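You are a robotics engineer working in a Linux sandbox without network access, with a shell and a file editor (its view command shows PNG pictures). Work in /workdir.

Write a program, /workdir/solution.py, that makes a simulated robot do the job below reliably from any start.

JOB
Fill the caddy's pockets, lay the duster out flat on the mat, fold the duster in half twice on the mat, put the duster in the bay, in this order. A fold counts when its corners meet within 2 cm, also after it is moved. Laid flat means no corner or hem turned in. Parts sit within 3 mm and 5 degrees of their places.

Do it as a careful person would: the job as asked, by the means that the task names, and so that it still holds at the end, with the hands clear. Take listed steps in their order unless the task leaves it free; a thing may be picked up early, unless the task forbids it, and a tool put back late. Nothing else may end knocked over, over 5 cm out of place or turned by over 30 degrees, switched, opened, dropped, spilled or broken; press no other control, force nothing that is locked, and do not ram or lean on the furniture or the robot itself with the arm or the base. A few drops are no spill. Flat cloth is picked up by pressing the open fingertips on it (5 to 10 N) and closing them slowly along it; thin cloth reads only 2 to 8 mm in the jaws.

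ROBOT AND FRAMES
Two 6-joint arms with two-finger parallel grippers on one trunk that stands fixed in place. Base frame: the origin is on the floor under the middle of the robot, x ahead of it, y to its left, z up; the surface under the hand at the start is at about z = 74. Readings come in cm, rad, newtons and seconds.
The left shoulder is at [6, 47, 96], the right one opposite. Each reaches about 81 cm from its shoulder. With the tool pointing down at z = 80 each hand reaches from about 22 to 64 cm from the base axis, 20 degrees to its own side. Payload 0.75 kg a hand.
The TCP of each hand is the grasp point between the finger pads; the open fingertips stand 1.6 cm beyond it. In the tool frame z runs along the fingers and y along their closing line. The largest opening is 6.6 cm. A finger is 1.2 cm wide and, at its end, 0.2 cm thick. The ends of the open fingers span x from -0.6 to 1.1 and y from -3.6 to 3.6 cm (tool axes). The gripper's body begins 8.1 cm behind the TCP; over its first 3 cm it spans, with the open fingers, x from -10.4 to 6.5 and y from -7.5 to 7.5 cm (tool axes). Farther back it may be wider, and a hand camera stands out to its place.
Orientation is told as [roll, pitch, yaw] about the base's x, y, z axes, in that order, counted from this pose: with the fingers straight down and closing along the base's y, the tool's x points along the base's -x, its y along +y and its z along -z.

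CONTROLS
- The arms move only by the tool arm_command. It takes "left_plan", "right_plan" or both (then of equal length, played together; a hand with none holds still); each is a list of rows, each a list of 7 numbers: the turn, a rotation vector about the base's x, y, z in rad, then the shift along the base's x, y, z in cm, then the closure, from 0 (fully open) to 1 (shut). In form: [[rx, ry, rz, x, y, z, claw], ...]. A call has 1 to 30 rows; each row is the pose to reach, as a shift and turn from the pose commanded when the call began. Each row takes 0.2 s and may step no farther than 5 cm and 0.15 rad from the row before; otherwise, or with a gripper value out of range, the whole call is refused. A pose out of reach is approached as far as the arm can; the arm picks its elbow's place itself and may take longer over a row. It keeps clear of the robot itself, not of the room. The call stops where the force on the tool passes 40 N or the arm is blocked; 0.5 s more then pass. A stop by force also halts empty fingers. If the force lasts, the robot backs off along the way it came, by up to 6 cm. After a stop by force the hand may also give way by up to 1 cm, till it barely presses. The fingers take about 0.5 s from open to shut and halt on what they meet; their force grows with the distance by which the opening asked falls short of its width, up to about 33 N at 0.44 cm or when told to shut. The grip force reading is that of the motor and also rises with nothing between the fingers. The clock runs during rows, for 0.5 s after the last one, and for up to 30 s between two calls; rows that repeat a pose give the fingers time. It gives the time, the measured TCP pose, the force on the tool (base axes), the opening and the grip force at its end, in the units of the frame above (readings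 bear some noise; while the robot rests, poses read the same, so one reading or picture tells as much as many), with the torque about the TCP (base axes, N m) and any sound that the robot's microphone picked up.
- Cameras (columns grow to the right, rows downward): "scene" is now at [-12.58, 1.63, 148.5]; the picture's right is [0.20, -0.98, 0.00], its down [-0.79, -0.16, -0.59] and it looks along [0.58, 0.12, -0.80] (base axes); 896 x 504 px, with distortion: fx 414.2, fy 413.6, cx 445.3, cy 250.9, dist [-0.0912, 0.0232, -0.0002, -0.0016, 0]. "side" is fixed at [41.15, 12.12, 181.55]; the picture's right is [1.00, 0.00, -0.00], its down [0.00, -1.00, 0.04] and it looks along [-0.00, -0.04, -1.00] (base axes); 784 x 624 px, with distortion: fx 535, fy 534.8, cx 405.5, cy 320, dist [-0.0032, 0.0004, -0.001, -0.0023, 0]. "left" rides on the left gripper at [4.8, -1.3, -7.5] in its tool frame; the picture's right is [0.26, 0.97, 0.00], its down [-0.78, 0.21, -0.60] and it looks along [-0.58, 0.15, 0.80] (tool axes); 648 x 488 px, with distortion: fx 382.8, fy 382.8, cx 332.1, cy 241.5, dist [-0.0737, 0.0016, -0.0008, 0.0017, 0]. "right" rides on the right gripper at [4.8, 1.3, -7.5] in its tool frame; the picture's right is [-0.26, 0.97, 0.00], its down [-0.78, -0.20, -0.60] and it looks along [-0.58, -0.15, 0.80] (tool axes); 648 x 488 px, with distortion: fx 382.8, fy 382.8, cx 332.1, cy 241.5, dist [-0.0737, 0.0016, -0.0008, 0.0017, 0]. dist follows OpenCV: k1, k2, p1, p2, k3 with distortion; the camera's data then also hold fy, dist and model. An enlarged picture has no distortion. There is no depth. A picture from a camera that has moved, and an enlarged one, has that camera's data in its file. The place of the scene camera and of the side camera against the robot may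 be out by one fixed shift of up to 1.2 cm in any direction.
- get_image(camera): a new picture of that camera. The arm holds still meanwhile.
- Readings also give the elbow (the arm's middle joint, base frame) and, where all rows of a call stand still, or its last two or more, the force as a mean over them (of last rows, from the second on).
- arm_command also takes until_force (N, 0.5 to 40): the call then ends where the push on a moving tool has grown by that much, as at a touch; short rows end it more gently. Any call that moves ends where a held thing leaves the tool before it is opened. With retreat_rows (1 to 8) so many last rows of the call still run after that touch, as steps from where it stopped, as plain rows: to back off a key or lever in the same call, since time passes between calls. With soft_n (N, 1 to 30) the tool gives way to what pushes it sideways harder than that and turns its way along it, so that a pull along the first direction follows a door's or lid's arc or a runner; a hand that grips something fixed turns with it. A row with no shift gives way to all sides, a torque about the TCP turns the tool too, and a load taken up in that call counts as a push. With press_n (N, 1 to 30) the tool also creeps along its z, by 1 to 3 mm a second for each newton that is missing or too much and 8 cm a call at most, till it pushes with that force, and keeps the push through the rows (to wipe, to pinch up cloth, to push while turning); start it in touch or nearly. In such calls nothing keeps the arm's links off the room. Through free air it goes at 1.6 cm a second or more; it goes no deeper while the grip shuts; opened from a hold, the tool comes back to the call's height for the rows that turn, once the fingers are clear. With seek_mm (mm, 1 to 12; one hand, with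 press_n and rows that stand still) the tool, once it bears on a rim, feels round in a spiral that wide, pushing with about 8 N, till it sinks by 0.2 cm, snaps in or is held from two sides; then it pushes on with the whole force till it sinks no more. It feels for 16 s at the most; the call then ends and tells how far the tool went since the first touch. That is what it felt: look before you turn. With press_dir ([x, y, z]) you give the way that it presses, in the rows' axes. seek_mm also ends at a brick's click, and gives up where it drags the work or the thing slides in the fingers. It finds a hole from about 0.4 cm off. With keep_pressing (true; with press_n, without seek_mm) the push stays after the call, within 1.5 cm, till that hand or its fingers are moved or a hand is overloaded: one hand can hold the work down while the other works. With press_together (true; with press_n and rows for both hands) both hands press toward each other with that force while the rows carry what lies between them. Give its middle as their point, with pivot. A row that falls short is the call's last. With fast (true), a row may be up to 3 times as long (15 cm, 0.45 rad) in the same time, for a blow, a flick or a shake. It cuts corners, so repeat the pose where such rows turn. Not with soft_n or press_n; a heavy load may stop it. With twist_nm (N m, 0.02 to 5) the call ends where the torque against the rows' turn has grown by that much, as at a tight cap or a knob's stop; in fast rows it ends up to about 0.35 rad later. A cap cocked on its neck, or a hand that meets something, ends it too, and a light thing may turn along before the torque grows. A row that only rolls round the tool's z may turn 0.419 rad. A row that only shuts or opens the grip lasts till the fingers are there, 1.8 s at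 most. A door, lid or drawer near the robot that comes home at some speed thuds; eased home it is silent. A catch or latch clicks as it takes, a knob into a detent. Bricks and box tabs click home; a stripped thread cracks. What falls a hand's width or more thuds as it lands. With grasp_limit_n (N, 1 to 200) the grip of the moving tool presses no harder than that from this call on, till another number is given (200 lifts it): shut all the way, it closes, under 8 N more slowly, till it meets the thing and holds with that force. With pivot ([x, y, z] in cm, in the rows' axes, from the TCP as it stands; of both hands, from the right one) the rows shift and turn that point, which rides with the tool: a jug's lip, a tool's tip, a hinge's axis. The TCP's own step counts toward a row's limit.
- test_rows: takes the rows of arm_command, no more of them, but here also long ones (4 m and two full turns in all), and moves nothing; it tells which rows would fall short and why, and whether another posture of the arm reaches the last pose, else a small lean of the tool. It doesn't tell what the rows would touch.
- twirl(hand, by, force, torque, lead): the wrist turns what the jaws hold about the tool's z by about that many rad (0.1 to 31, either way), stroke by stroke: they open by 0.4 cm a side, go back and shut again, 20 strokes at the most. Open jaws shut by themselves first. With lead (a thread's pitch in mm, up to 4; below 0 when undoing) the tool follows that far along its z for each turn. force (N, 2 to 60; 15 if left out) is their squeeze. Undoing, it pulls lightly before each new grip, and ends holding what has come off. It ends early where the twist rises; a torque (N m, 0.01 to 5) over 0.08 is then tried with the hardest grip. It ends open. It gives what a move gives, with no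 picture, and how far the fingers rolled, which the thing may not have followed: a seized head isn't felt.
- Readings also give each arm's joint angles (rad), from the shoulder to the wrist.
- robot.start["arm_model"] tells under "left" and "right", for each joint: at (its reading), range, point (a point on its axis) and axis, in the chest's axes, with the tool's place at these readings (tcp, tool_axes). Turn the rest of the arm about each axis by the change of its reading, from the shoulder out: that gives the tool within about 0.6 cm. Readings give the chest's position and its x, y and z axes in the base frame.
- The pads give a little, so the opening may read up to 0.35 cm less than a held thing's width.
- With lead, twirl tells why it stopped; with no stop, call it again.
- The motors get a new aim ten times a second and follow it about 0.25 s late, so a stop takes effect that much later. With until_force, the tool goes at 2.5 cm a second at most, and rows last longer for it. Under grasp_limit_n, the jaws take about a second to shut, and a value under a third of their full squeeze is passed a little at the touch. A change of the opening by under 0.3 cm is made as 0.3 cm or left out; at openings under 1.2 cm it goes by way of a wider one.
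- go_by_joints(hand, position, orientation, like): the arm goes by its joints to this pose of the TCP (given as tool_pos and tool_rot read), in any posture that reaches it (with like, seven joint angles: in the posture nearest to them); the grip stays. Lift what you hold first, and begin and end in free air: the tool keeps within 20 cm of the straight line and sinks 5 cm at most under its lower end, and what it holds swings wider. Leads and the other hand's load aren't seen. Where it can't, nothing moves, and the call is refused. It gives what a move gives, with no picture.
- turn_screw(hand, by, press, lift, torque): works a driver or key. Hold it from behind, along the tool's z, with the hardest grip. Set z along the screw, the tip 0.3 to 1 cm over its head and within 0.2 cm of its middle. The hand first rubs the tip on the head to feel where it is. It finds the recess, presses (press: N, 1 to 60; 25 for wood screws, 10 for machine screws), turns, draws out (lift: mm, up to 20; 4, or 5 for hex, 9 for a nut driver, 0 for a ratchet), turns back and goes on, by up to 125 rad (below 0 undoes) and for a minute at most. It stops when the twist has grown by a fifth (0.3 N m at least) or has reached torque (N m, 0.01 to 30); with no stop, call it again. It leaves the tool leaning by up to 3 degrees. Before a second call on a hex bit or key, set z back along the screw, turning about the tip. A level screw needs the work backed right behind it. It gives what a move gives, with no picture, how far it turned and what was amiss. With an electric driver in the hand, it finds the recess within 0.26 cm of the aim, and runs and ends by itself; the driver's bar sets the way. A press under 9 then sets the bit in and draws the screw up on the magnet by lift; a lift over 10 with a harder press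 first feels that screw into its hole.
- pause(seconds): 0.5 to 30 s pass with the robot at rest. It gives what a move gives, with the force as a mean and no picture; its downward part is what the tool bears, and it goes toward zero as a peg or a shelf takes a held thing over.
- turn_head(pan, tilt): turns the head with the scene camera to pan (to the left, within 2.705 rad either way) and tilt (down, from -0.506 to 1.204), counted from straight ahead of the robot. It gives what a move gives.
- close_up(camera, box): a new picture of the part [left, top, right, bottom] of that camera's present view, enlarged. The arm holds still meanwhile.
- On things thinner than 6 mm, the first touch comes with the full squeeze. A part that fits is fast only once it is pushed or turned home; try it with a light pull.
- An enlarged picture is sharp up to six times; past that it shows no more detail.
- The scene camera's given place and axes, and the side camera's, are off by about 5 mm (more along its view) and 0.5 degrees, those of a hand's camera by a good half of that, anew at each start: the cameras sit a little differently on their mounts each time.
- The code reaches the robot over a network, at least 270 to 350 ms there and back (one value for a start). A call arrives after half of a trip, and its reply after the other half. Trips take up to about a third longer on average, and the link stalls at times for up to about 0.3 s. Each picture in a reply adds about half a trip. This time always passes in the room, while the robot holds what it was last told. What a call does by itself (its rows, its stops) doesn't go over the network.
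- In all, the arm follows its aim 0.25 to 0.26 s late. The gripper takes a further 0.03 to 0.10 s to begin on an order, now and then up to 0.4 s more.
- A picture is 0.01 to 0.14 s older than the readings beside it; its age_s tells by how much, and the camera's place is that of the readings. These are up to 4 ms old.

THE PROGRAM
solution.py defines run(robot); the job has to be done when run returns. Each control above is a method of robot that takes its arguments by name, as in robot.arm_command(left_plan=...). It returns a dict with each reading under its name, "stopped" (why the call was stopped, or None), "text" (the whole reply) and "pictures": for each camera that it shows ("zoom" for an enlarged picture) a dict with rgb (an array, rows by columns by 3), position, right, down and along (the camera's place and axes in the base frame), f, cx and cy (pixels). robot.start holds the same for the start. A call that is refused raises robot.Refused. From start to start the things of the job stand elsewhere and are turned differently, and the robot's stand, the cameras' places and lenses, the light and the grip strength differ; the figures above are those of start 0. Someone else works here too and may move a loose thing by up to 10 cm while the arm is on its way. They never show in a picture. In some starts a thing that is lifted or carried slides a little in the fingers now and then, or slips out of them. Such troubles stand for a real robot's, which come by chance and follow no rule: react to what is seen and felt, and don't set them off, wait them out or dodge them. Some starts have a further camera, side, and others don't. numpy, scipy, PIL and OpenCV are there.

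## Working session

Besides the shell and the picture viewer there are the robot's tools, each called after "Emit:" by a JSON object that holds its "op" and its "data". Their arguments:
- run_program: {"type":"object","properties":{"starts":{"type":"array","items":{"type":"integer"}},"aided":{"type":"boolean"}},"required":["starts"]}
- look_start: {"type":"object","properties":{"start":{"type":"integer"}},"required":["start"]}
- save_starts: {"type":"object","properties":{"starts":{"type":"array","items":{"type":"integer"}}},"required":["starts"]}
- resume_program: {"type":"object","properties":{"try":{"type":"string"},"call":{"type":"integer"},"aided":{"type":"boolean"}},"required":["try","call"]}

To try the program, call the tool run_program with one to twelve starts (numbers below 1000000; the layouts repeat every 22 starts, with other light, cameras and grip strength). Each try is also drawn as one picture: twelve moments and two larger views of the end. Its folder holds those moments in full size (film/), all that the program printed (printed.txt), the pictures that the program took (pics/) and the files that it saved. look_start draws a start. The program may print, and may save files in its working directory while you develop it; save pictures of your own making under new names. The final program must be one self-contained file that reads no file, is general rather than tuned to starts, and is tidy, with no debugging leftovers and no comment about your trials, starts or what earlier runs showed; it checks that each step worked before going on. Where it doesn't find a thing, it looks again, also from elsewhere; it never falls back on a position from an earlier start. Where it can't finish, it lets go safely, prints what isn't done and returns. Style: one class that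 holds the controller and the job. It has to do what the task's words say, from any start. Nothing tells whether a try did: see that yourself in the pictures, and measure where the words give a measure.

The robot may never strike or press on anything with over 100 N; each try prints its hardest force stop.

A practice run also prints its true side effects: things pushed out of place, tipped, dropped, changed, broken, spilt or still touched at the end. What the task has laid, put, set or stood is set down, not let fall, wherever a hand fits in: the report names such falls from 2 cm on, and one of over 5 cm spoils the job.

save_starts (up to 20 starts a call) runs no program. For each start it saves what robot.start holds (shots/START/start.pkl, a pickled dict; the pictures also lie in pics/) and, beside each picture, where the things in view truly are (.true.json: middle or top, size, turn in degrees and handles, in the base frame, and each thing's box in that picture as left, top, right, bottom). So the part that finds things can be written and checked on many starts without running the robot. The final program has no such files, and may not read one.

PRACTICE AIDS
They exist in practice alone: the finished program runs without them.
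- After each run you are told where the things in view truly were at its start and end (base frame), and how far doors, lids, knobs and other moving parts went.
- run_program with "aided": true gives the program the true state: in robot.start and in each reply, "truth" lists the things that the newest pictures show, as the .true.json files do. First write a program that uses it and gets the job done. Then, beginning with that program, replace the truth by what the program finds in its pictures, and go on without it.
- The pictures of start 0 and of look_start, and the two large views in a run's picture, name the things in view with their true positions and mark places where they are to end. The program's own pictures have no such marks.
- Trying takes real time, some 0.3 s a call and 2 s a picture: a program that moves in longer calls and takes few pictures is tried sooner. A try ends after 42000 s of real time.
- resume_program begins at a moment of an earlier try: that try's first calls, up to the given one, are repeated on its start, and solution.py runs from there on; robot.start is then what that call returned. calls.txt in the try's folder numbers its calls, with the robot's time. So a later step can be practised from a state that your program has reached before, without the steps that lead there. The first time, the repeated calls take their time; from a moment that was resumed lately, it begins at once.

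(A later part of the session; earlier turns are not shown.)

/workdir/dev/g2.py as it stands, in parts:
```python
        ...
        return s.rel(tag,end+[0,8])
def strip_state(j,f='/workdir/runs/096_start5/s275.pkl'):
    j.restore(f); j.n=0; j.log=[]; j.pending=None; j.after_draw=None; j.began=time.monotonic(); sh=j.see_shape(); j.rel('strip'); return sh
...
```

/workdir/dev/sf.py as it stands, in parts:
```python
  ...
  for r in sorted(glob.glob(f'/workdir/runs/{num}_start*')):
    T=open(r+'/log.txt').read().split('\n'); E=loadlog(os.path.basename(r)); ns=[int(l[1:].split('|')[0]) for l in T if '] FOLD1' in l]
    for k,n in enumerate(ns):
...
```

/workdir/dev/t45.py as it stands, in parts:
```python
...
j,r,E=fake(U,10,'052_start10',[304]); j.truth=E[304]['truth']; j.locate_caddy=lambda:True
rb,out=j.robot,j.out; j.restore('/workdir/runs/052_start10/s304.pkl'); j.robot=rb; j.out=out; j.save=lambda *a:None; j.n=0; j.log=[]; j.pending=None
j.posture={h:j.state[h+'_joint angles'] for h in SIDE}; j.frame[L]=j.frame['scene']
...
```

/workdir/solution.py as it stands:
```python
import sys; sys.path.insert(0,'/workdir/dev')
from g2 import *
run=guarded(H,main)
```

View /workdir/v/s.png

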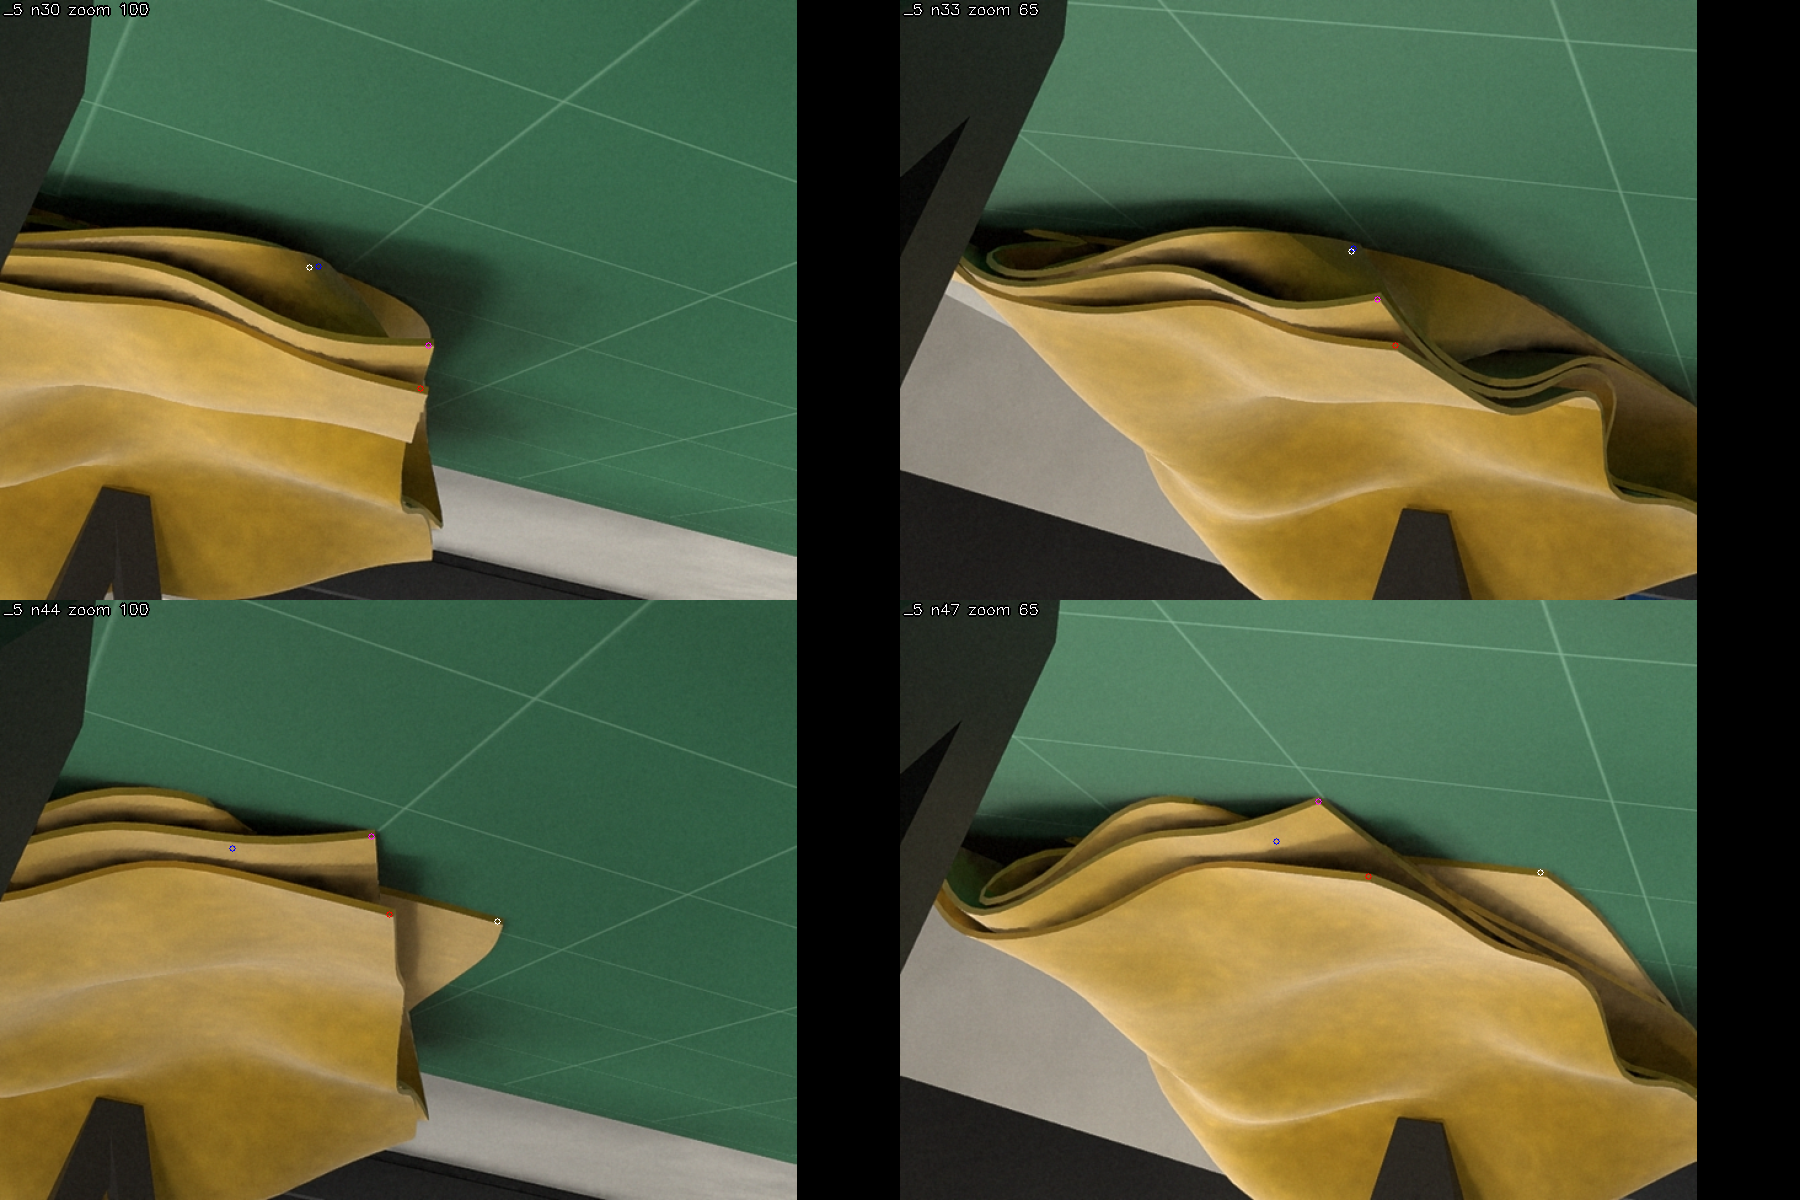

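```bash
cd /workdir; grep -h "" /dev/null; for f in runs/096_start*/log.txt; do grep -H "ER4\|GRIP\|SCOOP\|release\|packet est\|bay est\|ER1 held\|ER1 drawn" $f | sed 's#runs/096_##; s#/log.txt##' | cut -c1-175; done
```

```text
start1:[285|p51|t624|r2740] ER1 drawn1   [ -0.7  -0.5  0.0] [ -1.9  -1.0  0.0] top 3.1
start1:[296|p51|t653|r2894]   GRIP True 0.3
start1:[297|p52|t653|r2898] ER1 held     [ -0.2  -0.4 -0.2] [ -0.5  -0.3  0.0] top 5.7 [  6.0 -11.0 -1.2] t-0.04
start1:[299|p53|t659|r2961] ER4 hang     max 9.4 top 18.5 [  5.8   2.9  0.7] [  5.6   3.2  1.2] [  7.1   5.4  3.1] | z 5.5 tip [  2.3  -3.2 -11.2] r1.19 o0.29
start1:[305|p54|t668|r3047] ER4 F11      max 5.6 top 3.6 [  3.1   4.5  0.0] [  2.4   4.7  0.0] [  3.0   4.7  0.3] | z 0.1 tip [  3.0   6.6 -0.8] r0.83 o0.30
start1:[311|p55|t680|r3161] ER4 F02      max 5.6 top 5.3 [  2.9   4.2  0.0] [  1.8   4.7  0.0] [  2.5   5.0  0.2] | z 0.1 tip [  3.1   6.3 -2.2] r0.58 o0.29
start1:[318|p56|t694|r3286] ER4 F-2      max 6.8 top 4.4 [  2.7   5.8  0.1] [  1.8   6.2  0.0] [  2.2   6.4  0.4] | z 0.1 tip [  0.7   5.7 -1.2] r0.79 o0.30
start1:[325|p57|t708|r3413] ER4 F12      max 7.4 top 3.9 [  4.5   5.4  0.0] [  4.0   5.7  0.0] [  4.3   6.0  0.3] | z 0.1 tip [  1.8   5.2 -1.1] r0.84 o0.30
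start1:[325|p57|t708|r3413]   release sweep
start1:[329|p58|t717|r3450] ER4 fold2    max 7.6 top 4.2 [  4.5   5.6  0.0] [  4.1   6.0  0.0] [  4.3   6.3  0.1] | z 0.1
start1:[329|p58|t717|r3450]   packet est 2.3 True
start5:[275|p51|t582|r2419] ER1 drawn1   [ -0.2   0.7 -0.5] [  0.0   0.6 -0.2] top 1.1
start5:[289|p51|t637|r2779]   GRIP True 0.42
start5:[290|p52|t637|r2783] ER1 held     [ -0.3   0.6 -0.7] [  0.0   0.2 -0.2] top 4.7 [  6.5 -12.6 -0.6] t-0.04
start5:[292|p53|t643|r2822] ER4 hang     max 5.4 top 18.2 [  0.8   1.7 -0.1] [  2.3   1.9  1.2] [  3.1   3.6  2.5] | z 3.7 tip [  4.6  -2.3 -12.5] r1.20 o0.41
start5:[298|p54|t652|r2876] ER4 F11      max 2.9 top 3.1 [ -2.6   0.0 -0.4] [ -1.1   2.4  0.2] [ -1.8   2.0  1.1] | z 0.5 tip [  5.8  11.6 -0.4] r0.83 o0.41
start5:[304|p55|t665|r2965] ER4 F02      max 3.2 top 4.2 [ -2.5  -0.4  0.2] [ -1.2   2.0  0.0] [ -2.3   2.0  0.9] | z 0.1 tip [  5.9  11.5 -2.4] r0.58 o0.38
start5:[311|p56|t678|r3053] ER4 F+2      max 5.5 top 4.8 [ -2.3   1.9  1.0] [  0.4   5.5  0.0] [ -0.7   5.3  0.6] | z 0.1 tip [  6.5   7.5 -3.0] r0.83 o0.36
start5:[318|p57|t693|r3144] ER4 F12      max 6.7 top 3.1 [  0.5   2.4  0.7] [  2.1   6.4  0.0] [  0.9   6.1  0.5] | z 0.1 tip [  2.9   7.2 -1.1] r0.84 o0.36
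start5:[318|p57|t693|r3144]   release back
start5:[321|p58|t701|r3169] ER4 fold2    max 6.8 top 2.9 [  0.4   2.4  0.8] [  2.1   6.5  0.0] [  0.8   6.2  0.5] | z 0.1
start5:[321|p58|t701|r3169]   packet est 5.5 True
start6:[271|p50|t599|r2813] ER1 drawn1   [ -1.0   0.4 -1.6] [ -0.2   0.4 -0.5] top 1.8
start6:[283|p50|t640|r3028]   GRIP True 0.93
start6:[284|p51|t640|r3031] ER1 held     [ -1.4   2.3 -1.9] [ -0.1   0.3 -0.5] top 4.5 [  5.3 -13.2 -0.6] t-0.04
start6:[286|p52|t646|r3063] ER4 hang     max 12.2 top 17.8 [ -1.7  -4.7 -1.9] [  1.9   5.3 -1.9] [  4.8   3.6  4.3] | z 2.0 tip [  2.3  -2.1 -14.5] r1.02 o0.87
start6:[292|p53|t654|r3113] ER4 F11      max 18.0 top 5.1 [  0.2  -0.1 -0.1] [ -4.7   7.0 -0.2] [  8.3  -5.3  1.5] | z 0.3 tip [  1.8  13.0 -0.7] r0.84 o0.87
start6:[298|p54|t667|r3182] ER4 F02      max 18.2 top 6.1 [ -0.0   2.1  0.0] [ -4.7   9.5  0.9] [  8.0  -3.5  1.8] | z 0.1 tip [  1.1  11.2 -2.6] r0.59 o0.90
start6:[305|p55|t683|r3272] ER4 F+2      max 22.2 top 5.8 [ -1.8   3.6  0.0] [ -9.9   8.8  0.7] [  8.0  -4.3  1.5] | z 0.1 tip [  2.9  10.5 -2.4] r0.80 o0.87
start6:[312|p56|t697|r3351] ER4 F12      max 18.8 top 5.7 [ -4.0  -3.8  0.0] [ -7.5   8.5  0.0] [  7.0  -3.3  1.8] | z 0.1 tip [  3.9   9.8 -1.1] r0.84 o0.90
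start6:[312|p56|t697|r3351]   release back
start6:[316|p57|t706|r3381] ER4 fold2    max 20.1 top 5.6 [ -3.4  -3.2  0.0] [ -7.7   8.7  0.0] [  7.6  -4.3  1.7] | z 0.1
start6:[316|p57|t706|r3381]   packet est inf False
start8:[331|p53|t728|r3334] ER1 drawn1   [  0.3   0.6 -0.9] [ -0.8   0.1 -0.2] top 1.8
start8:[342|p53|t756|r3458]   GRIP True 0.3
start8:[343|p54|t756|r3463] ER1 held     [  0.5   0.3 -1.0] [ -0.6  -0.3 -0.1] top 5.6 [  6.2 -10.9 -1.2] t-0.04
start8:[345|p55|t761|r3522] ER4 hang     max 4.6 top 18.0 [ -0.1   1.9  0.1] [  1.1   2.4  1.0] [  1.3   3.9  2.1] | z 3.8 tip [  2.3   0.2 -12.4] r0.94 o0.30
start8:[351|p56|t770|r3639] ER4 F11      max 1.8 top 3.3 [ -0.9   1.1 -0.3] [ -0.6   1.1  0.7] [ -1.2   0.6  1.2] | z 0.4 tip [  5.9  10.8 -0.9] r0.85 o0.30
start8:[357|p57|t782|r3789] ER4 F02      max 2.4 top 5.5 [ -1.2   1.4 -0.5] [ -1.4   1.9  0.2] [ -1.8   1.4  0.8] | z 0.6 tip [  7.0   9.7 -2.2] r0.59 o0.30
start8:[364|p58|t796|r3945] ER4 F-2      max 1.9 top 3.8 [ -1.1   0.7 -0.1] [ -0.9   0.7  0.5] [ -1.5   0.2  1.1] | z 0.2 tip [  2.5  12.0 -1.2] r0.78 o0.30
start8:[364|p58|t796|r3945]   release sweep
start8:[367|p59|t803|r3968] ER4 fold2    max 1.9 top 3.4 [ -1.1   0.7 -0.1] [ -0.9   0.7  0.5] [ -1.4   0.2  1.2] | z 0.2
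start8:[367|p59|t803|r3968]   packet est 2.6 True
start8:[385|p64|t849|r4147] SCOOP False
start8:[386|p65|t849|r4149] ER4 scoop    max 1.7 top 3.0 [ -1.0   0.7 -0.1] [ -0.7   0.7  0.6] [ -1.2   0.3  1.1] | z 0.2
start8:[387|p66|t849|r4151] ER4 noscoop  max 1.7 top 3.0 [ -1.0   0.7 -0.1] [ -0.7   0.7  0.6] [ -1.2   0.3  1.1] | z 0.2
start8:[393|p67|t869|r4238] SCOOP True
start8:[394|p68|t869|r4244] ER4 scoop    max 1.7 top 3.1 [ -1.0   0.8 -0.1] [ -0.7   0.9  0.6] [ -1.2   0.5  1.1] | z 0.2 tip [  3.0  12.9 -1.0] r0.03 o0.38
start8:[396|p69|t873|r4289] ER4 led0.1   max 1.8 top 8.4 [ -0.8   1.0 -0.1] [ -0.5   1.2  0.3] [ -1.2   1.0  0.9] | z 0.2 tip [  5.0  10.1 -6.6] r0.08 o0.38
start8:[401|p70|t880|r4394] ER4 B0.1/1   max 2.1 top 3.7 [ -0.6   1.0 -0.1] [ -0.5   1.1  0.8] [ -1.2   1.0  1.4] | z 0.6 tip [  7.6  11.3 -1.2] r0.10 o0.38
start8:[409|p71|t897|r4591] ER4 B0.6/2   max 1.8 top 3.1 [ -0.4   0.8  0.0] [  0.2   0.7  0.7] [ -0.8   0.6  1.5] | z 0.5 tip [  7.4  11.4 -1.3] r0.60 o0.38
start8:[415|p72|t910|r4626] ER4 bay      max 1.8 top 2.1 [ -0.4   0.8  0.0] [  0.2   0.7  0.7] [ -0.8   0.7  1.5] | z 0.5
start8:[415|p72|t910|r4626]   bay est 2.9 [15.24 15.29 15.21 15.12] [0.12 0.48 0.45 0.13] [0.26 0.15] -5 over -0.7
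start8:[416|p73|t910|r4628] ER4 end      max 1.8 top 2.1 [ -0.4   0.8  0.0] [  0.2   0.7  0.7] [ -0.8   0.7  1.5] | z 0.5
start9:[254|p47|t520|r2133]   GRIP True 0.32
start9:[255|p48|t520|r2139] ER1 held     [ -0.3   0.4 -0.2] [ -0.1  -0.4 -0.3] top 6.8 [  3.8 -11.6 -0.9] t-0.04
start9:[257|p49|t524|r2181] ER4 hang     max 5.2 top 21.2 [  0.5   0.9 -0.4] [ -0.8   3.1 -1.3] [  1.6   4.9  0.3] | z 5.0 tip [  2.9  -2.4 -11.9] r0.21 o0.32
start9:[262|p50|t531|r2259] ER4 F01      max 3.6 top 4.2 [  0.2   1.2  0.2] [ -2.4   2.0  0.7] [  1.0   1.2  0.0] | z 0.1 tip [  2.3  11.1 -1.1] r0.60 o0.32
start9:[269|p51|t544|r2391] ER4 F12      max 2.3 top 3.4 [  0.1   0.9  0.2] [ -1.5   1.8  0.1] [ -0.3   1.1  0.5] | z 0.1 tip [  3.3  11.4 -0.4] r0.85 o0.32
start9:[276|p52|t558|r2517] ER4 F+2      max 2.0 top 4.0 [  0.3   0.6  0.2] [ -1.2   1.6  0.1] [  0.0   0.9  0.5] | z 0.1 tip [  5.3  10.8 -1.2] r0.69 o0.32
start9:[276|p52|t558|r2517]   release back
start9:[280|p53|t567|r2547] ER4 fold2    max 2.0 top 3.6 [  0.3   0.6  0.2] [ -1.2   1.6  0.2] [ -0.1   0.9  0.5] | z 0.1
start9:[280|p53|t567|r2547]   packet est 3.4 True
start9:[298|p58|t604|r2679] SCOOP False
start9:[299|p59|t604|r2681] ER4 scoop    max 2.0 top 3.4 [  0.2   0.6  0.2] [ -1.1   1.7  0.1] [  0.2   0.4  0.5] | z 0.1
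start9:[300|p60|t604|r2683] ER4 noscoop  max 2.0 top 3.4 [  0.2   0.6  0.2] [ -1.1   1.7  0.1] [  0.2   0.4  0.5] | z 0.1
start9:[306|p61|t617|r2738] SCOOP True
start9:[307|p62|t617|r2741] ER4 scoop    max 2.1 top 3.7 [  0.2   0.7  0.3] [ -1.2   1.7  0.1] [  0.2   0.4  0.5] | z 0.1 tip [  3.5  13.0 -1.7] r0.03 o0.32
start9:[309|p63|t620|r2764] ER4 led0.6   max 5.2 top 7.5 [  0.2   0.7  0.3] [ -1.0   1.8  0.3] [  2.9  -1.7  0.0] | z 0.1 tip [  3.4  11.6 -6.2] r0.59 o0.27
start9:[314|p64|t627|r2812] ER4 B0.6/1   max 6.0 top 3.1 [  0.2   0.8  0.2] [ -0.9   1.4  0.4] [  3.4  -2.8 -0.1] | z 0.6 tip [  3.2  14.1 -1.1] r0.60 o0.34
start9:[322|p65|t642|r2921] ER4 B0.1/2   max 5.6 top 4.1 [  0.4   1.2  0.2] [ -0.8   1.9  0.3] [  3.7  -1.4  0.0] | z 0.5 tip [  3.9  11.9 -1.4] r0.10 o0.23
start9:[327|p66|t653|r2952] ER4 bay      max 5.7 top 3.9 [  0.4   1.2  0.3] [ -0.8   1.9  0.4] [  3.8  -1.4  0.0] | z 0.5
start9:[327|p66|t653|r2952]   bay est inf [16.98 15.29 13.39 17.29] [3.78 0.13 0.29 0.11] [0.15 0.34] 0 over -0.8
start9:[328|p67|t653|r2954] ER4 end      max 5.7 top 3.9 [  0.4   1.2  0.3] [ -0.8   1.9  0.4] [  3.8  -1.4  0.0] | z 0.5
```

```bash
cd /workdir; for f in runs/09[0-5]_start*/log.txt; do grep -H "ERR" $f | sed 's#runs/##; s#/log.txt##' | cut -c1-165; done | grep -i "fold2\|down\|bay\|scoop\|towed\|led" | tail -70
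```

```text
090_start13:[32|p6|t545|r330] ERR fold2 max 3.9 top 3.1 [ 0.53 -3.9 ] [ 2.52 -2.28] [-0.29 -1.5 ]
092_start13:[37|p12|t524|r236] ERR fold2 max 6.5 top 2.1 [ 1.2  -0.49] [ 5.72 -3.06] [ 4.82 -2.57]
095_start0:[557|p74|t1305|r4657] ERR fold2 max 5.8 top 3.2 [ 4.5  -0.36  0.2 ] [ 4.25 -3.76  0.  ] [ 4.45 -3.66  0.2 ]
095_start13:[314|p52|t742|r2749] ERR fold2 max 5.5 top 2.7 [2.59 1.02 0.2 ] [3.79 0.93 0.5 ] [-0.23  4.6   0.  ]
095_start14:[527|p66|t1243|r4468] ERR fold2 max 3.1 top 2.7 [3.  0.9 0. ] [ 1.2 -1.1  0. ] [1.2 0.3 0.5]
095_start14:[550|p70|t1304|r4679] ERR scoop max 3.0 top 2.5 [-0.8  2.9  0. ] [1.1 1.3 0. ] [-0.2  0.9  0.5]
095_start14:[551|p71|t1304|r4681] ERR after scoop max 3.0 top 2.5 [-0.8  2.9  0. ] [1.1 1.3 0. ] [-0.2  0.9  0.5]
095_start14:[561|p73|t1330|r4783] ERR scoop max 3.1 top 2.5 [-0.7  3.   0. ] [1.1 1.4 0. ] [0.3 0.4 0.4]
095_start14:[562|p74|t1330|r4785] ERR after scoop max 3.1 top 2.5 [-0.7  3.   0. ] [1.1 1.4 0. ] [0.3 0.4 0.4]
095_start14:[572|p76|t1353|r4857] ERR scoop max 3.1 top 2.4 [-0.6  3.   0. ] [1.  1.5 0. ] [0.4 0.3 0.3]
095_start14:[573|p77|t1353|r4858] ERR after scoop max 3.1 top 2.4 [-0.6  3.   0. ] [1.  1.5 0. ] [0.4 0.3 0.3]
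095_start14:[584|p79|t1383|r5006] ERR scoop max 3.3 top 2.6 [-0.5  3.1  0. ] [1.1 1.6 0. ] [0.6 0.  0.2]
095_start14:[585|p80|t1383|r5008] ERR after scoop max 3.3 top 2.6 [-0.5  3.1  0. ] [1.1 1.6 0. ] [0.6 0.  0.2]
095_start3:[247|p49|t563|r1653] ERR fold2 max 4.5 top 3.8 [1.2  0.31 0.2 ] [ 3.68  2.53 -0.1 ] [ 3.59  1.73 -0.1 ]
095_start6:[484|p68|t1165|r4054] ERR fold2 max 3.3 top 2.9 [2.2  0.31 0.  ] [1.89 2.71 0.2 ] [1.49 2.6  0.4 ]
095_start6:[503|p72|t1211|r4275] ERR scoop max 3.0 top 3.0 [-0.51  2.1   0.  ] [-2.8   0.89  0.3 ] [-2.8   0.69  0.5 ]
095_start6:[514|p73|t1235|r4360] ERR bay max 4.1 top 2.6 [-0.61  1.9   0.  ] [-2.9  -0.41  0.3 ] [-2.2  -1.81  0.5 ]
095_start8:[244|p48|t562|r1800] ERR fold2 max 5.5 top 3.4 [3.89 0.65 0.  ] [1.58 1.82 0.3 ] [-1.5  -0.12  0.9 ]
```

```bash
cd /workdir; for d in runs/0[5-9][0-9]_*; do n=$(basename $d); m=$(grep -h -o "from [a-z0-9]* import" $d/solution.py 2>/dev/null | tail -1); echo "$n $m $(grep -h -i -o 'fold2[^|]*\|flip[^|]*' $d/log.txt 2>/dev/null | tail -1 | cut -c1-110)"; done | awk '{k=substr($1,1,3); if(k!=p||length($0)>45)print; p=k}' | cut -c1-150; grep -l -i "flip" dev/*.py
```

```text
050_start10 from x4 import 
050_start12 from x4 import fold2 max 19.1 top 3.2 
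050_start13 from x4 import fold2 max 5.3 top 1.9 
050_start14 from x4 import fold2',np.array([1,0]))
050_start16 from x4 import fold2 max 7.4 top 2.6 
050_start6 from x4 import fold2 max 9.1 top 4.1 
050_start8 from x4 import fold2 max 4.0 top 2.9 
050_start9 from x4 import fold2 max 10.2 top 4.7 
051_start14 from y1 import 
052_start0 from z1 import fold2 max 2.1 top 2.7 
052_start1 from z1 import fold2 max 2.6 top 2.8 
052_start10 from z1 import fold2 max 2.4 top 2.8 
052_start13 from z1 import fold2 max 8.1 top 3.1 
052_start16 from z1 import fold2 max 5.4 top 3.4 
052_start3 from z1 import fold2 max 3.1 top 3.4 
052_start5 from z1 import fold2 max 3.4 top 2.7 
052_start8 from z1 import fold2 max 1.7 top 2.4 
053_start9 from z2 import fold2 max 5.6 top 3.9 
054_start9 from z3 import fold2 max 3.1 top 2.4 z4 0.3 
055_start9 from z4 import fold2 max 4.3 top 4.7 z3 0.1 
056_start9 from q1 import 
057_start9 from q2 import 
058_start9 from q3 import 
059_start9 from q4 import 
060_start9 from q5 import 
061_start9 from q6 import 
062_start9 from q7 import 
063_start9 from q8 import 
064_start9 from q9 import 
065_start9 from q10 import 
066_start9 from q11 import 
067_start9 from r1 import fold2 max 8.9 top 3.4 
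068_start9 from r2 import 
069_start9 from r3 import 
070_start9 from r3 import 
071_start9 from r3 import 
072_start9 from r4 import 
073_start9 from r5 import 
074_start9 from r6 import 
075_start9 from r7 import 
076_start9 from r8 import 
077_start9 from r9 import 
078_start9 from r10 import 
079_start9 from u1 import FOLD2 0.3
080_start0 from u1 import fold2 max 2.4 top 3.0 [2.11 0.87] [2.31 0.47] [ 1.89 -0.53]
080_start13 from u1 import fold2 max 4.7 top 2.0 [ 1.9  -0.39] [-1.62  2.49] [-1.52  2.79]
080_start14 from u1 import fold2 max 2.4 top 2.7 [1.6 0.4] [2.  0.1] [-0.1 -1. ]
080_start5 from u1 import fold2 max 4.6 top 2.1 [ 3.39 -1.71] [ 4.4  -1.12] [ 2.19 -2.11]
080_start8 from u1 import fold2 max 5.7 top 2.7 [4.15 3.95] [2.88 1.93] [2.58 1.93]
080_start9 from u1 import fold2 max 3.2 top 2.4 [1.9  0.09] [ 2.   -0.11] [-0.49  1.9 ]
081_start13 from v1 import 
082_start13 from v2 import 
083_start13 from w1 import 
084_start13 from w1 import 
085_start13 from w2 import 
086_start13 from w3 import 
087_start13 from w4 import 
088_start13 from w5 import 
089_start13 from w6 import 
090_start13 from w7 import fold2 max 3.9 top 3.1 [ 0.53 -3.9 ] [ 2.52 -2.28] [-0.29 -1.5 ]
091_start13 from w7 import FOLD2 0.1
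092_start13 from w8 import fold2 max 6.5 top 2.1 [ 1.2  -0.49] [ 5.72 -3.06] [ 4.82 -2.57]
093_start13 from w9 import 
094_start9 from u2 import 
095_start0 from u2 import fold2 max 5.8 top 3.2 [ 4.5  -0.36  0.2 ] [ 4.25 -3.76  0.  ] [ 4.45 -3.66  0.2 ]
095_start1 from u2 import FOLD2 left [46.97  8.61] -2
095_start13 from u2 import fold2 max 5.5 top 2.7 [2.59 1.02 0.2 ] [3.79 0.93 0.5 ] [-0.23  4.6   0.  ]
095_start14 from u2 import fold2 max 3.1 top 2.7 [3.  0.9 0. ] [ 1.2 -1.1  0. ] [1.2 0.3 0.5]
095_start3 from u2 import fold2 max 4.5 top 3.8 [1.2  0.31 0.2 ] [ 3.68  2.53 -0.1 ] [ 3.59  1.73 -0.1 ]
095_start6 from u2 import fold2 max 3.3 top 2.9 [2.2  0.31 0.  ] [1.89 2.71 0.2 ] [1.49 2.6  0.4 ]
095_start8 from u2 import FOLD2 left [43.92  4.75] 7
095_start9 from u2 import FOLD2 right [40.05 -3.31] 2
096_start0 from u3 import 
096_start1 from u3 import fold2    max 7.6 top 4.2 [  4.5   5.6  0.0] [  4.1   6.0  0.0] [  4.3   6.3  0.1] 
096_start5 from u3 import fold2    max 6.8 top 2.9 [  0.4   2.4  0.8] [  2.1   6.5  0.0] [  0.8   6.2  0.5] 
096_start6 from u3 import fold2    max 20.1 top 5.6 [ -3.4  -3.2  0.0] [ -7.7   8.7  0.0] [  7.6  -4.3  1.7] 
096_start8 from u3 import fold2    max 1.9 top 3.4 [ -1.1   0.7 -0.1] [ -0.9   0.7  0.5] [ -1.4   0.2  1.2] 
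096_start9 from u3 import fold2    max 2.0 top 3.6 [  0.3   0.6  0.2] [ -1.2   1.6  0.2] [ -0.1   0.9  0.5] 
097_start5 from g2 import FOLD2 [40.39 -2.44] 2
dev/q2.py
dev/q3.py
dev/q4.py
dev/q5.py
dev/x2.py
dev/x3.py
dev/x4.py
```

```bash
cd /workdir; cat dev/z1.py | cut -c1-260; for f in runs/052_start*/log.txt; do grep -H -i "fold1\|fold2\|ERR" $f | sed 's#runs/052_##; s#/log.txt##' | cut -c1-150; done
```

```text
from pa import *
import traceback
class Z(P3):
    limit=6900; plan={}; far=None
    def has_time(s): return time.time()-s.t0<s.limit
    def nxt(s,name):
        v=getattr(s,name); s.handled[name]+=1; return v[(s.handled[name]-1)%len(v)]
    def corners(s): return s.to_table(s.truth['duster']['own_corners'])
    def spread_of(s): C=s.corners(); return norm(C[:,None]-C[None]).max()
    def err1(s,tag):
        C=s.corners(); E=[C[b]-C[a] for a,b in zip(s.far,s.near)]; s.note('ERR',tag,*E,'top %.1f'%(s.truth['duster']['top_z']-74)); return max(map(norm,E))
    def err4(s,tag):
        C=s.corners(); o=C[s.far[0]]; s.log[-1]['err']=(tag,s.far,s.near); s.dump()
        s.note('ERR',tag,'max %.1f'%s.spread_of(),'top %.1f'%(s.truth['duster']['top_z']-74),'| inL',C[s.near[0]]-o,'| inR',C[s.near[1]]-o,'| outR',C[s.far[1]]-o)
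    def pinch(s,poses,*a,**k):
        ok=super().pinch(poses,*a,**k)
        if not ok: s.note('MISSED')
        return ok
    def open_further(s,d,passes):
        s.first_force,s.hem_along=s.pin; k=super().open_further(d,passes); s.first_force=4; s.note('PASS',k); return k
    def spread(s,d,hold,way,on_mat): s.note('SPREAD',way,on_mat,'F' if hold.facing else 'A'); super().spread(d,hold,way,on_mat)
    def trail(s,d,h,p): s.note('TRAIL',h); super().trail(d,h,p)
    def fold_lengthwise(s,poses):
        s.note('FOLD1'); C=s.corners(); o=np.argsort(-C[:,0]); s.far=sorted(o[:2],key=lambda k:-C[k,1]); s.near=sorted(o[2:],key=lambda k:-C[k,1])
        super().fold_lengthwise(poses)
    def lead_packet(s,h,*a,**k):
        super().lead_packet(h,*a,**k); s.note('  laid',h,s.tip(h),s.pose(h)[1][:,2],s.opening(h))
    def scoop(s,h,*a,**k):
        ok=super().scoop(h,*a,**k); s.note('SCOOP',h,ok); return ok
    def packet_look(s,tag,c=None,floor=0.):
        if c is None: d=s.see_duster(); c=d.shape.centre
        h=L if c[1]>8 else R_
        s.tag='pk'; v=s.scene(box(c,13,1.)); d=find_duster(v,square(c,13),floor+.4); s.err4(tag)
        if s.spread_of()<6:
            s.move(h,*s.viewpoint(h,c),FULL_GAP,speed=22,rest=3); s.tag='pkh'; d=find_duster(s.glance(h),square(c,13),floor+.4); s.log[-1]['err']=(tag,s.far,s.near); s.park(h)
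            if d: s.note('  hand',d.shape.sides,d.shape.blunt,'%.2f %.2f'%(d.shape.stray,d.shape.skew),is_packet(d.shape),d.shape.centre-c)
        s.tag=None
        return d.shape if d and s.spread_of()<5 and d.shape.sides.max()<20 else None
    def tidy(s,p):
        along,lift,roll=s.nxt('td'); y=p.corners[2:,1].mean(); h=L if y>3 else R_; s.note('TIDY',along,lift,roll,h)
        if not s.scoop(h,p,0.,along): return
        start=s.tip(h)[:2]; run=9 if lift>5 else 7; end=np.array([start[0],max(start[1]-run,s.mat.centre[1]-17)]); back=start[1]-end[1]
        s.lead_packet(h,end,0.,((max(back-1.5,lift-1),lift,.5*roll),(2.,3.6,roll),(0,1.2,roll)),9); s.let_go([h],np.array([0,-2.]))
        s.laid=[end+[side*CLOTH/4,0] for side in(1,-1)]
    def back_to_mat(s,p):
        along,roll=s.nxt('bk'); h=R_; s.note('BACK',along,roll)
        if not s.scoop(h,p,FLOOR,along): return False
        end=np.array([max(s.mat.centre[0]-9.5,37)+along,min(s.mat.centre[1]-7,1)]); a=s.tip(h)[:2]
        s.carry({h:[(a+[0,3],9,tool_axes(p.yaw)),(a+[0,7],19,tool_axes(0.)),(end+[0,12],18,tool_axes(0.),(0,1)),(end+[0,19],15.5,tool_axes(0.),(0,1))]},speed=12,rest=3)
        s.lead_packet(h,end,0.,((17,12.5,.3*roll),(7,8.5,.7*roll),(1.5,3.4,roll),(0,1.2,roll))); s.let_go([h],np.array([0,-2.])); return True
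    def packet_loop(s):
        p=s.packet_look('fold2')
        for k in range(3):
            if not(p and s.has_time()): return
            s.tidy(p); p=s.packet_look('tidy')
            if not(p and s.has_time()): return
            along,height,roll=s.nxt('st'); s.note('STOW',along,height,roll); s.locate_caddy()
            if not s.scoop(R_,p,0.,along): return
            s.lay_in_bay(p,height,roll,along); p=s.packet_look('bay',s.bay_centre(),FLOOR)
            if p: s.note('  over',(np.abs((p.corners-s.bay_centre())@s.caddy[1][:2,:2])-BAY_HALF).max(0))
            if not(p and s.has_time()) or k==2 or not s.back_to_mat(p): return
            p=s.packet_look('back')
    def round_(s):
        poses=s.lay_flat()
        if not poses: return
        s.fold_lengthwise(poses); sh=s.see_shape(); e=s.err1('fold1'); s.log[-1]['err']=('fold1',s.far,s.near); s.note('  strip',is_strip(sh),s.is_on_mat(sh))
        for _ in range(3):
            if e>3.2 or not has_shape(sh,CLOTH/2,CLOTH,2.6): return
            roll=s.nxt('f2'); s.note('FOLD2',roll); s.fold_across(sh,roll); sh=s.see_shape()
            if sh.sides.max()<22: return s.packet_loop()
            e=s.err1('still strip')
    def cycle(s):
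        bad=0
        while s.has_time() and bad<4:
            try: s.round_()
            except Exception:
                bad+=1; traceback.print_exc(file=s.out); s.out.flush(); s.travel({h:[(None,None,4.)] for h in SIDE}); s.park(*SIDE)
        s.see_duster()
STARTS=[0,1,3,5,6,7,8,9,10,13,14,16]
def rot(v,i): i%=len(v); return v[i:]+v[:i]
def config(j,n):
    i=STARTS.index(n) if n in STARTS else n
    j.pin=[(4,3.3),(7,3.3),(4,2.75),(7,2.75)][i%4]; j.f2=rot([.6,.9],i)
    j.td=rot([(3.5,4,.6),(0,9,.6),(3.5,9,.6),(0,4,.6),(3.5,9,.9)],i); j.st=rot([(0,7,.6),(3.5,7,.6),(3.5,10,.6),(3.5,7,0.),(0,7,0.),(3.5,5.5,.4)],i//2+i)
    j.bk=rot([(0,.6),(3.5,.6),(3.5,.9)],i)
def main(j):
    config(j,start_no()); setup(j); j.note('PARTS',j.fill_caddy()); j.cycle()
start0:[450|p59|t1038|r3989] FOLD1
start0:[465|p60|t1073|r4187] ERR fold1 [-0.6  -0.09  0.  ] [-0.9   0.01  0.  ] top 1.9
start0:[465|p60|t1073|r4187] FOLD2 0.6
start0:[486|p63|t1118|r4389] ERR fold2 max 2.1 top 2.7 | inL [-0.01 -0.5  -0.1 ] | inR [-0.4   0.21 -0.2 ] | outR [ 1.08 -1.32 -0.2 ]
start0:[502|p66|t1152|r4498] ERR tidy max 2.1 top 3.1 | inL [ 0.21  0.9  -0.2 ] | inR [-0.18  1.4  -0.3 ] | outR [ 1.3  -0.12 -0.3 ]
start0:[630|p75|t1489|r6346] FOLD1
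start0:[645|p76|t1526|r6508] ERR fold1 [-1.09  0.42 -0.1 ] [-2.04 -2.87  0.4 ] top 2.5
start1:[457|p56|t1034|r4038] FOLD1
start1:[472|p57|t1070|r4221] ERR fold1 [-0.9  -0.41  0.  ] [-0.69 -0.91  0.  ] top 2.0
start1:[472|p57|t1070|r4221] FOLD2 0.9
start1:[493|p60|t1120|r4444] ERR fold2 max 2.6 top 2.8 | inL [-1.4   0.49  0.3 ] | inR [-1.6  -0.01  0.  ] | outR [-0.88 -2.01  0.1 ]
start1:[508|p63|t1152|r4564] ERR tidy max 2.5 top 2.9 | inL [-1.11  1.79  0.3 ] | inR [-1.21  1.39 -0.1 ] | outR [-0.6 -0.6  0. ]
start10:[289|p44|t647|r2014] FOLD1
start10:[304|p45|t683|r2204] ERR fold1 [-1.1  0.  -0.1] [-0.9 -0.5  0.1] top 1.9
start10:[304|p45|t683|r2204] FOLD2 0.6
start10:[328|p48|t749|r2594] ERR fold2 max 2.4 top 2.8 | inL [-1.9  0.6 -0.5] | inR [-1.1  0.1 -0.5] | outR [-0.5 -1.4 -0.4]
start10:[344|p51|t782|r2709] ERR tidy max 3.2 top 3.2 | inL [-2.9  1.3 -0.5] | inR [-2.2  1.1 -0.6] | outR [-1.5 -0.4 -0.5]
start10:[363|p54|t826|r2890] ERR bay max 4.2 top 3.5 | inL [-3.5  2.2  0.4] | inR [-2.6  2.3  0.3] | outR [-2.2  1.4  0.2]
start10:[383|p57|t879|r3199] ERR back max 4.7 top 2.5 | inL [-3.2  3.4  0.2] | inR [-1.7  3.   0. ] | outR [-1.7  2.4  0. ]
start10:[399|p60|t912|r3326] ERR tidy max 5.5 top 2.4 | inL [-3.1  4.6  0.1] | inR [-1.6  4.4 -0.1] | outR [-1.5  4.2 -0.1]
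start13:[405|p51|t879|r3405] FOLD1
start13:[420|p52|t932|r3667] ERR fold1 [-0.31  1.6  -1.9 ] [ 0.1 -0.2 -1.2] top 2.0
start13:[420|p52|t932|r3667] FOLD2 0.9
start13:[435|p53|t972|r3826] ERR still strip [ 0.19  1.4  -1.7 ] [ 0.2 -0.3 -1. ] top 5.3
start13:[631|p64|t1411|r5965] FOLD1
start13:[646|p65|t1446|r6147] ERR fold1 [-1.2   0.19 -0.4 ] [-0.19 -1.3  -2.5 ] top 2.7
start13:[646|p65|t1446|r6147] FOLD2 0.6
start13:[667|p68|t1490|r6513] ERR fold2 max 8.1 top 3.1 | inL [-0.4 -0.4  0. ] | inR [-2.8   0.38  0.  ] | outR [-6.27 -5.14  0.  ]
start14:[347|p51|t781|r2798] FOLD1
start14:[366|p52|t836|r3069] ERR fold1 [-3.4  3.3 -1.6] [-0.7  1.4 -1. ] top 1.9
start14:[423|p56|t956|r3632] FOLD1
start14:[442|p57|t1002|r3807] ERR fold1 [-5.2  2.   0.6] [-1.5  2.3  0. ] top 2.3
start14:[700|p72|t1569|r6360] FOLD1
start14:[714|p73|t1612|r6602] ERR fold1 [-1.   0.9  1. ] [-1.9 -0.   0. ] top 1.8
start16:[304|p51|t699|r2296] FOLD1
start16:[318|p52|t733|r2433] ERR fold1 [-1.2  -0.02 -0.1 ] [-1.1   0.18  0.  ] top 2.8
start16:[318|p52|t733|r2433] FOLD2 0.9
start16:[333|p53|t774|r2611] ERR still strip [-2.32  0.96  0.8 ] [-1.97 -1.64  0.  ] top 3.7
start16:[386|p57|t888|r3171] FOLD1
start16:[401|p58|t929|r3383] ERR fold1 [ 0.2  0.  -0.2] [-0.49 -0.41 -1.  ] top 2.1
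start16:[401|p58|t929|r3383] FOLD2 0.6
start16:[423|p61|t975|r3587] ERR fold2 max 1.4 top 2.5 | inL [-0.1  0.2 -0.1] | inR [-1.2   0.08 -0.8 ] | outR [-0.29 -0.61 -1.1 ]
start16:[440|p64|t1010|r3726] ERR tidy max 2.2 top 2.7 | inL [ 1.67  1.33 -0.2 ] | inR [ 1.07  1.52 -0.5 ] | outR [ 1.58  1.03 -1.1 ]
start16:[601|p75|t1370|r5447] FOLD1
start16:[622|p76|t1419|r5657] ERR fold1 [-3.85  2.43 -0.8 ] [-2.93 -3.76  0.  ] top 3.8
start16:[682|p80|t1556|r6466] FOLD1
start16:[696|p81|t1590|r6657] ERR fold1 [-0.58 -1.11 -0.6 ] [-0.68 -0.91  0.  ] top 2.4
start16:[696|p81|t1590|r6657] FOLD2 0.9
start16:[717|p84|t1640|r6919] ERR fold2 max 5.4 top 3.4 | inL [-1.71  0.57 -0.9 ] | inR [-0.59 -0.51 -0.9 ] | outR [-4.76 -2.29 -0.9 ]
start3:[600|p67|t1390|r5300] FOLD1
start3:[615|p68|t1426|r5446] ERR fold1 [-0.3  0.1 -0.2] [-1.4  -0.41 -0.2 ] top 2.6
start3:[615|p68|t1426|r5446] FOLD2 0.6
start3:[639|p71|t1522|r6012] ERR fold2 max 3.1 top 3.4 | inL [-0.6  0.6 -0.2] | inR [-1.    0.19 -0.3 ] | outR [-1.88 -2.21 -0.3 ]
start3:[653|p74|t1554|r6149] ERR tidy max 3.4 top 3.1 | inL [-0.51  0.8  -0.2 ] | inR [-1.    0.49 -0.3 ] | outR [-2.18 -2.22 -0.3 ]
start5:[201|p48|t435|r1077] FOLD1
start5:[216|p49|t470|r1216] ERR fold1 [-0.7  0.4 -0.1] [-1.4  -0.49  0.  ] top 2.1
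start5:[216|p49|t470|r1216] FOLD2 0.9
start5:[238|p52|t522|r1422] ERR fold2 max 3.4 top 2.7 | inL [ 0.1  0.5 -0.8] | inR [-2.41 -1.59 -1.3 ] | outR [ 0.99 -1.4  -1.3 ]
start5:[254|p55|t556|r1525] ERR tidy max 3.4 top 2.8 | inL [ 0.1  0.7 -0.8] | inR [-2.61 -1.29 -1.2 ] | outR [ 0.79 -1.3  -1.2 ]
start5:[274|p58|t600|r1682] ERR bay max 2.0 top 3.1 | inL [ 0.2  0.4 -0.3] | inR [-1.   0.6 -0.8] | outR [ 0.7 -0.5 -0.9]
start6:[253|p44|t548|r1552] FOLD1
start6:[267|p45|t583|r1700] ERR fold1 [-0.   0.5 -1.5] [-1.1 -0.   0. ] top 1.9
start6:[267|p45|t583|r1700] FOLD2 0.6
start6:[284|p46|t633|r1967] ERR still strip [ 0.3  0.3 -1.6] [-0.7 -0.4 -0.1] top 3.8
start6:[336|p50|t750|r2499] FOLD1
start6:[350|p51|t783|r2673] ERR fold1 [-0.7  0.7 -0.2] [-1.5  0.1 -0.2] top 2.0
start6:[350|p51|t783|r2673] FOLD2 0.9
start6:[366|p52|t831|r2863] ERR still strip [-0.1  1.1 -0.4] [-1.9  -1.81 -0.4 ] top 4.6
start6:[458|p58|t1033|r3806] FOLD1
start6:[472|p59|t1067|r3927] ERR fold1 [-0.4 -1.1  0. ] [-2.4  -1.71 -1.6 ] top 2.8
start6:[509|p62|t1144|r4339] FOLD1
start6:[524|p63|t1180|r4490] ERR fold1 [-0.9  0.9  0. ] [-0.3 -0.  -1.1] top 3.5
start6:[524|p63|t1180|r4490] FOLD2 0.6
start6:[539|p64|t1225|r4700] ERR still strip [-0.8  0.8  0. ] [-0.2  0.1 -1. ] top 3.8
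start6:[592|p68|t1349|r5322] FOLD1
start6:[606|p69|t1383|r5480] ERR fold1 [-1.3 -0.  -0.1] [ 0.  -0.3 -0.9] top 3.2
start6:[606|p69|t1383|r5480] FOLD2 0.9
start6:[621|p70|t1426|r5697] ERR still strip [-2.2   1.19 -0.2 ] [-0.3 -1.2 -0.8] top 5.6
start6:[658|p73|t1514|r6274] FOLD1
start6:[672|p74|t1548|r6436] ERR fold1 [-0.8 -0.8 -0.1] [-2.2  -0.71 -0.7 ] top 1.9
start6:[672|p74|t1548|r6436] FOLD2 0.6
start6:[688|p75|t1586|r6634] ERR still strip [-1.9   1.29  0.  ] [-1.79 -2.7  -0.7 ] top 4.9
start8:[359|p49|t832|r3004] FOLD1
start8:[373|p50|t867|r3194] ERR fold1 [-0.   0.3 -0.9] [-0.6   0.09 -0.9 ] top 1.9
start8:[373|p50|t867|r3194] FOLD2 0.6
start8:[396|p53|t921|r3476] ERR fold2 max 1.7 top 2.4 | inL [ 0.2  0.1 -0.9] | inR [-0.5   0.29 -0.9 ] | outR [ 0.71 -0.89 -1.2 ]
start8:[413|p56|t957|r3595] ERR tidy max 1.7 top 2.3 | inL [ 0.3  0.4 -0.8] | inR [-0.41  0.5  -0.8 ] | outR [ 1.   -0.39 -1.2 ]
start8:[432|p59|t997|r3743] ERR bay max 2.5 top 3.7 | inL [-0.22  2.   -0.8 ] | inR [-0.73  2.29 -0.8 ] | outR [ 0.39  1.2  -1.2 ]
start9:[227|p43|t468|r1307] FOLD1
start9:[242|p44|t502|r1407] ERR fold1 [-1.9  -0.19  0.  ] [-1.5  -0.19  0.  ] top 2.0
start9:[242|p44|t502|r1407] FOLD2 0.9
start9:[257|p45|t541|r1544] ERR still strip [-1.7  -0.59  0.  ] [-2.   -0.29  0.  ] top 4.1
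start9:[369|p52|t789|r2797] FOLD1
start9:[383|p53|t821|r2953] ERR fold1 [-0.2 -0.1 -1.7] [-0.5  0.2  0.1] top 2.1
start9:[383|p53|t821|r2953] FOLD2 0.6
start9:[404|p56|t864|r3190] ERR fold2 max 2.5 top 3.8 | inL [-1.9   0.81 -1.4 ] | inR [-1.6   0.41 -1.5 ] | outR [-1.6   0.21 -1.6 ]
start9:[422|p59|t901|r3349] ERR tidy max 2.9 top 3.5 | inL [-1.79  1.91 -1.1 ] | inR [-1.69  1.81 -1.5 ] | outR [-1.69  1.71 -1.6 ]
start9:[563|p68|t1216|r4890] FOLD1
start9:[577|p69|t1253|r5059] ERR fold1 [-1.2  0.8 -1.1] [-0.5  0.5 -0.9] top 1.9
start9:[577|p69|t1253|r5059] FOLD2 0.9
start9:[598|p72|t1306|r5306] ERR fold2 max 4.3 top 2.7 | inL [ 2.6   0.69 -0.4 ] | inR [ 2.8  -0.01 -1.1 ] | outR [ 4.   -0.51 -1.6 ]
start9:[615|p75|t1339|r5397] ERR tidy max 4.1 top 2.8 | inL [ 2.2   1.39 -0.9 ] | inR [ 2.4   0.89 -1.5 ] | outR [ 3.6   0.19 -2.  ]
start9:[633|p78|t1374|r5532] ERR bay max 3.7 top 2.9 | inL [ 1.81  2.29 -1.1 ] | inR [ 2.01  1.79 -1.6 ] | outR [ 2.9   0.89 -2.2 ]
start9:[652|p81|t1412|r5745] ERR back max 4.6 top 3.2 | inL [ 3.91  2.29 -0.7 ] | inR [ 3.91  2.09 -1.1 ] | outR [ 3.61  1.99 -1.7 ]
start9:[666|p84|t1440|r5852] ERR tidy max 4.3 top 3.1 | inL [ 3.31  2.69 -0.8 ] | inR [ 3.21  2.59 -1.2 ] | outR [ 3.01  2.39 -1.8 ]
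start9:[759|p91|t1632|r6870] FOLD1
start9:[774|p92|t1671|r7064] ERR fold1 [-1.1 -0.1  0. ] [-0.9 -1.  -1.3] top 2.2
start9:[774|p92|t1671|r7064] FOLD2 0.6
start9:[790|p93|t1717|r7309] ERR still strip [-1.89  2.71  0.  ] [-1.01 -2.3  -1.6 ] top 4.7
```

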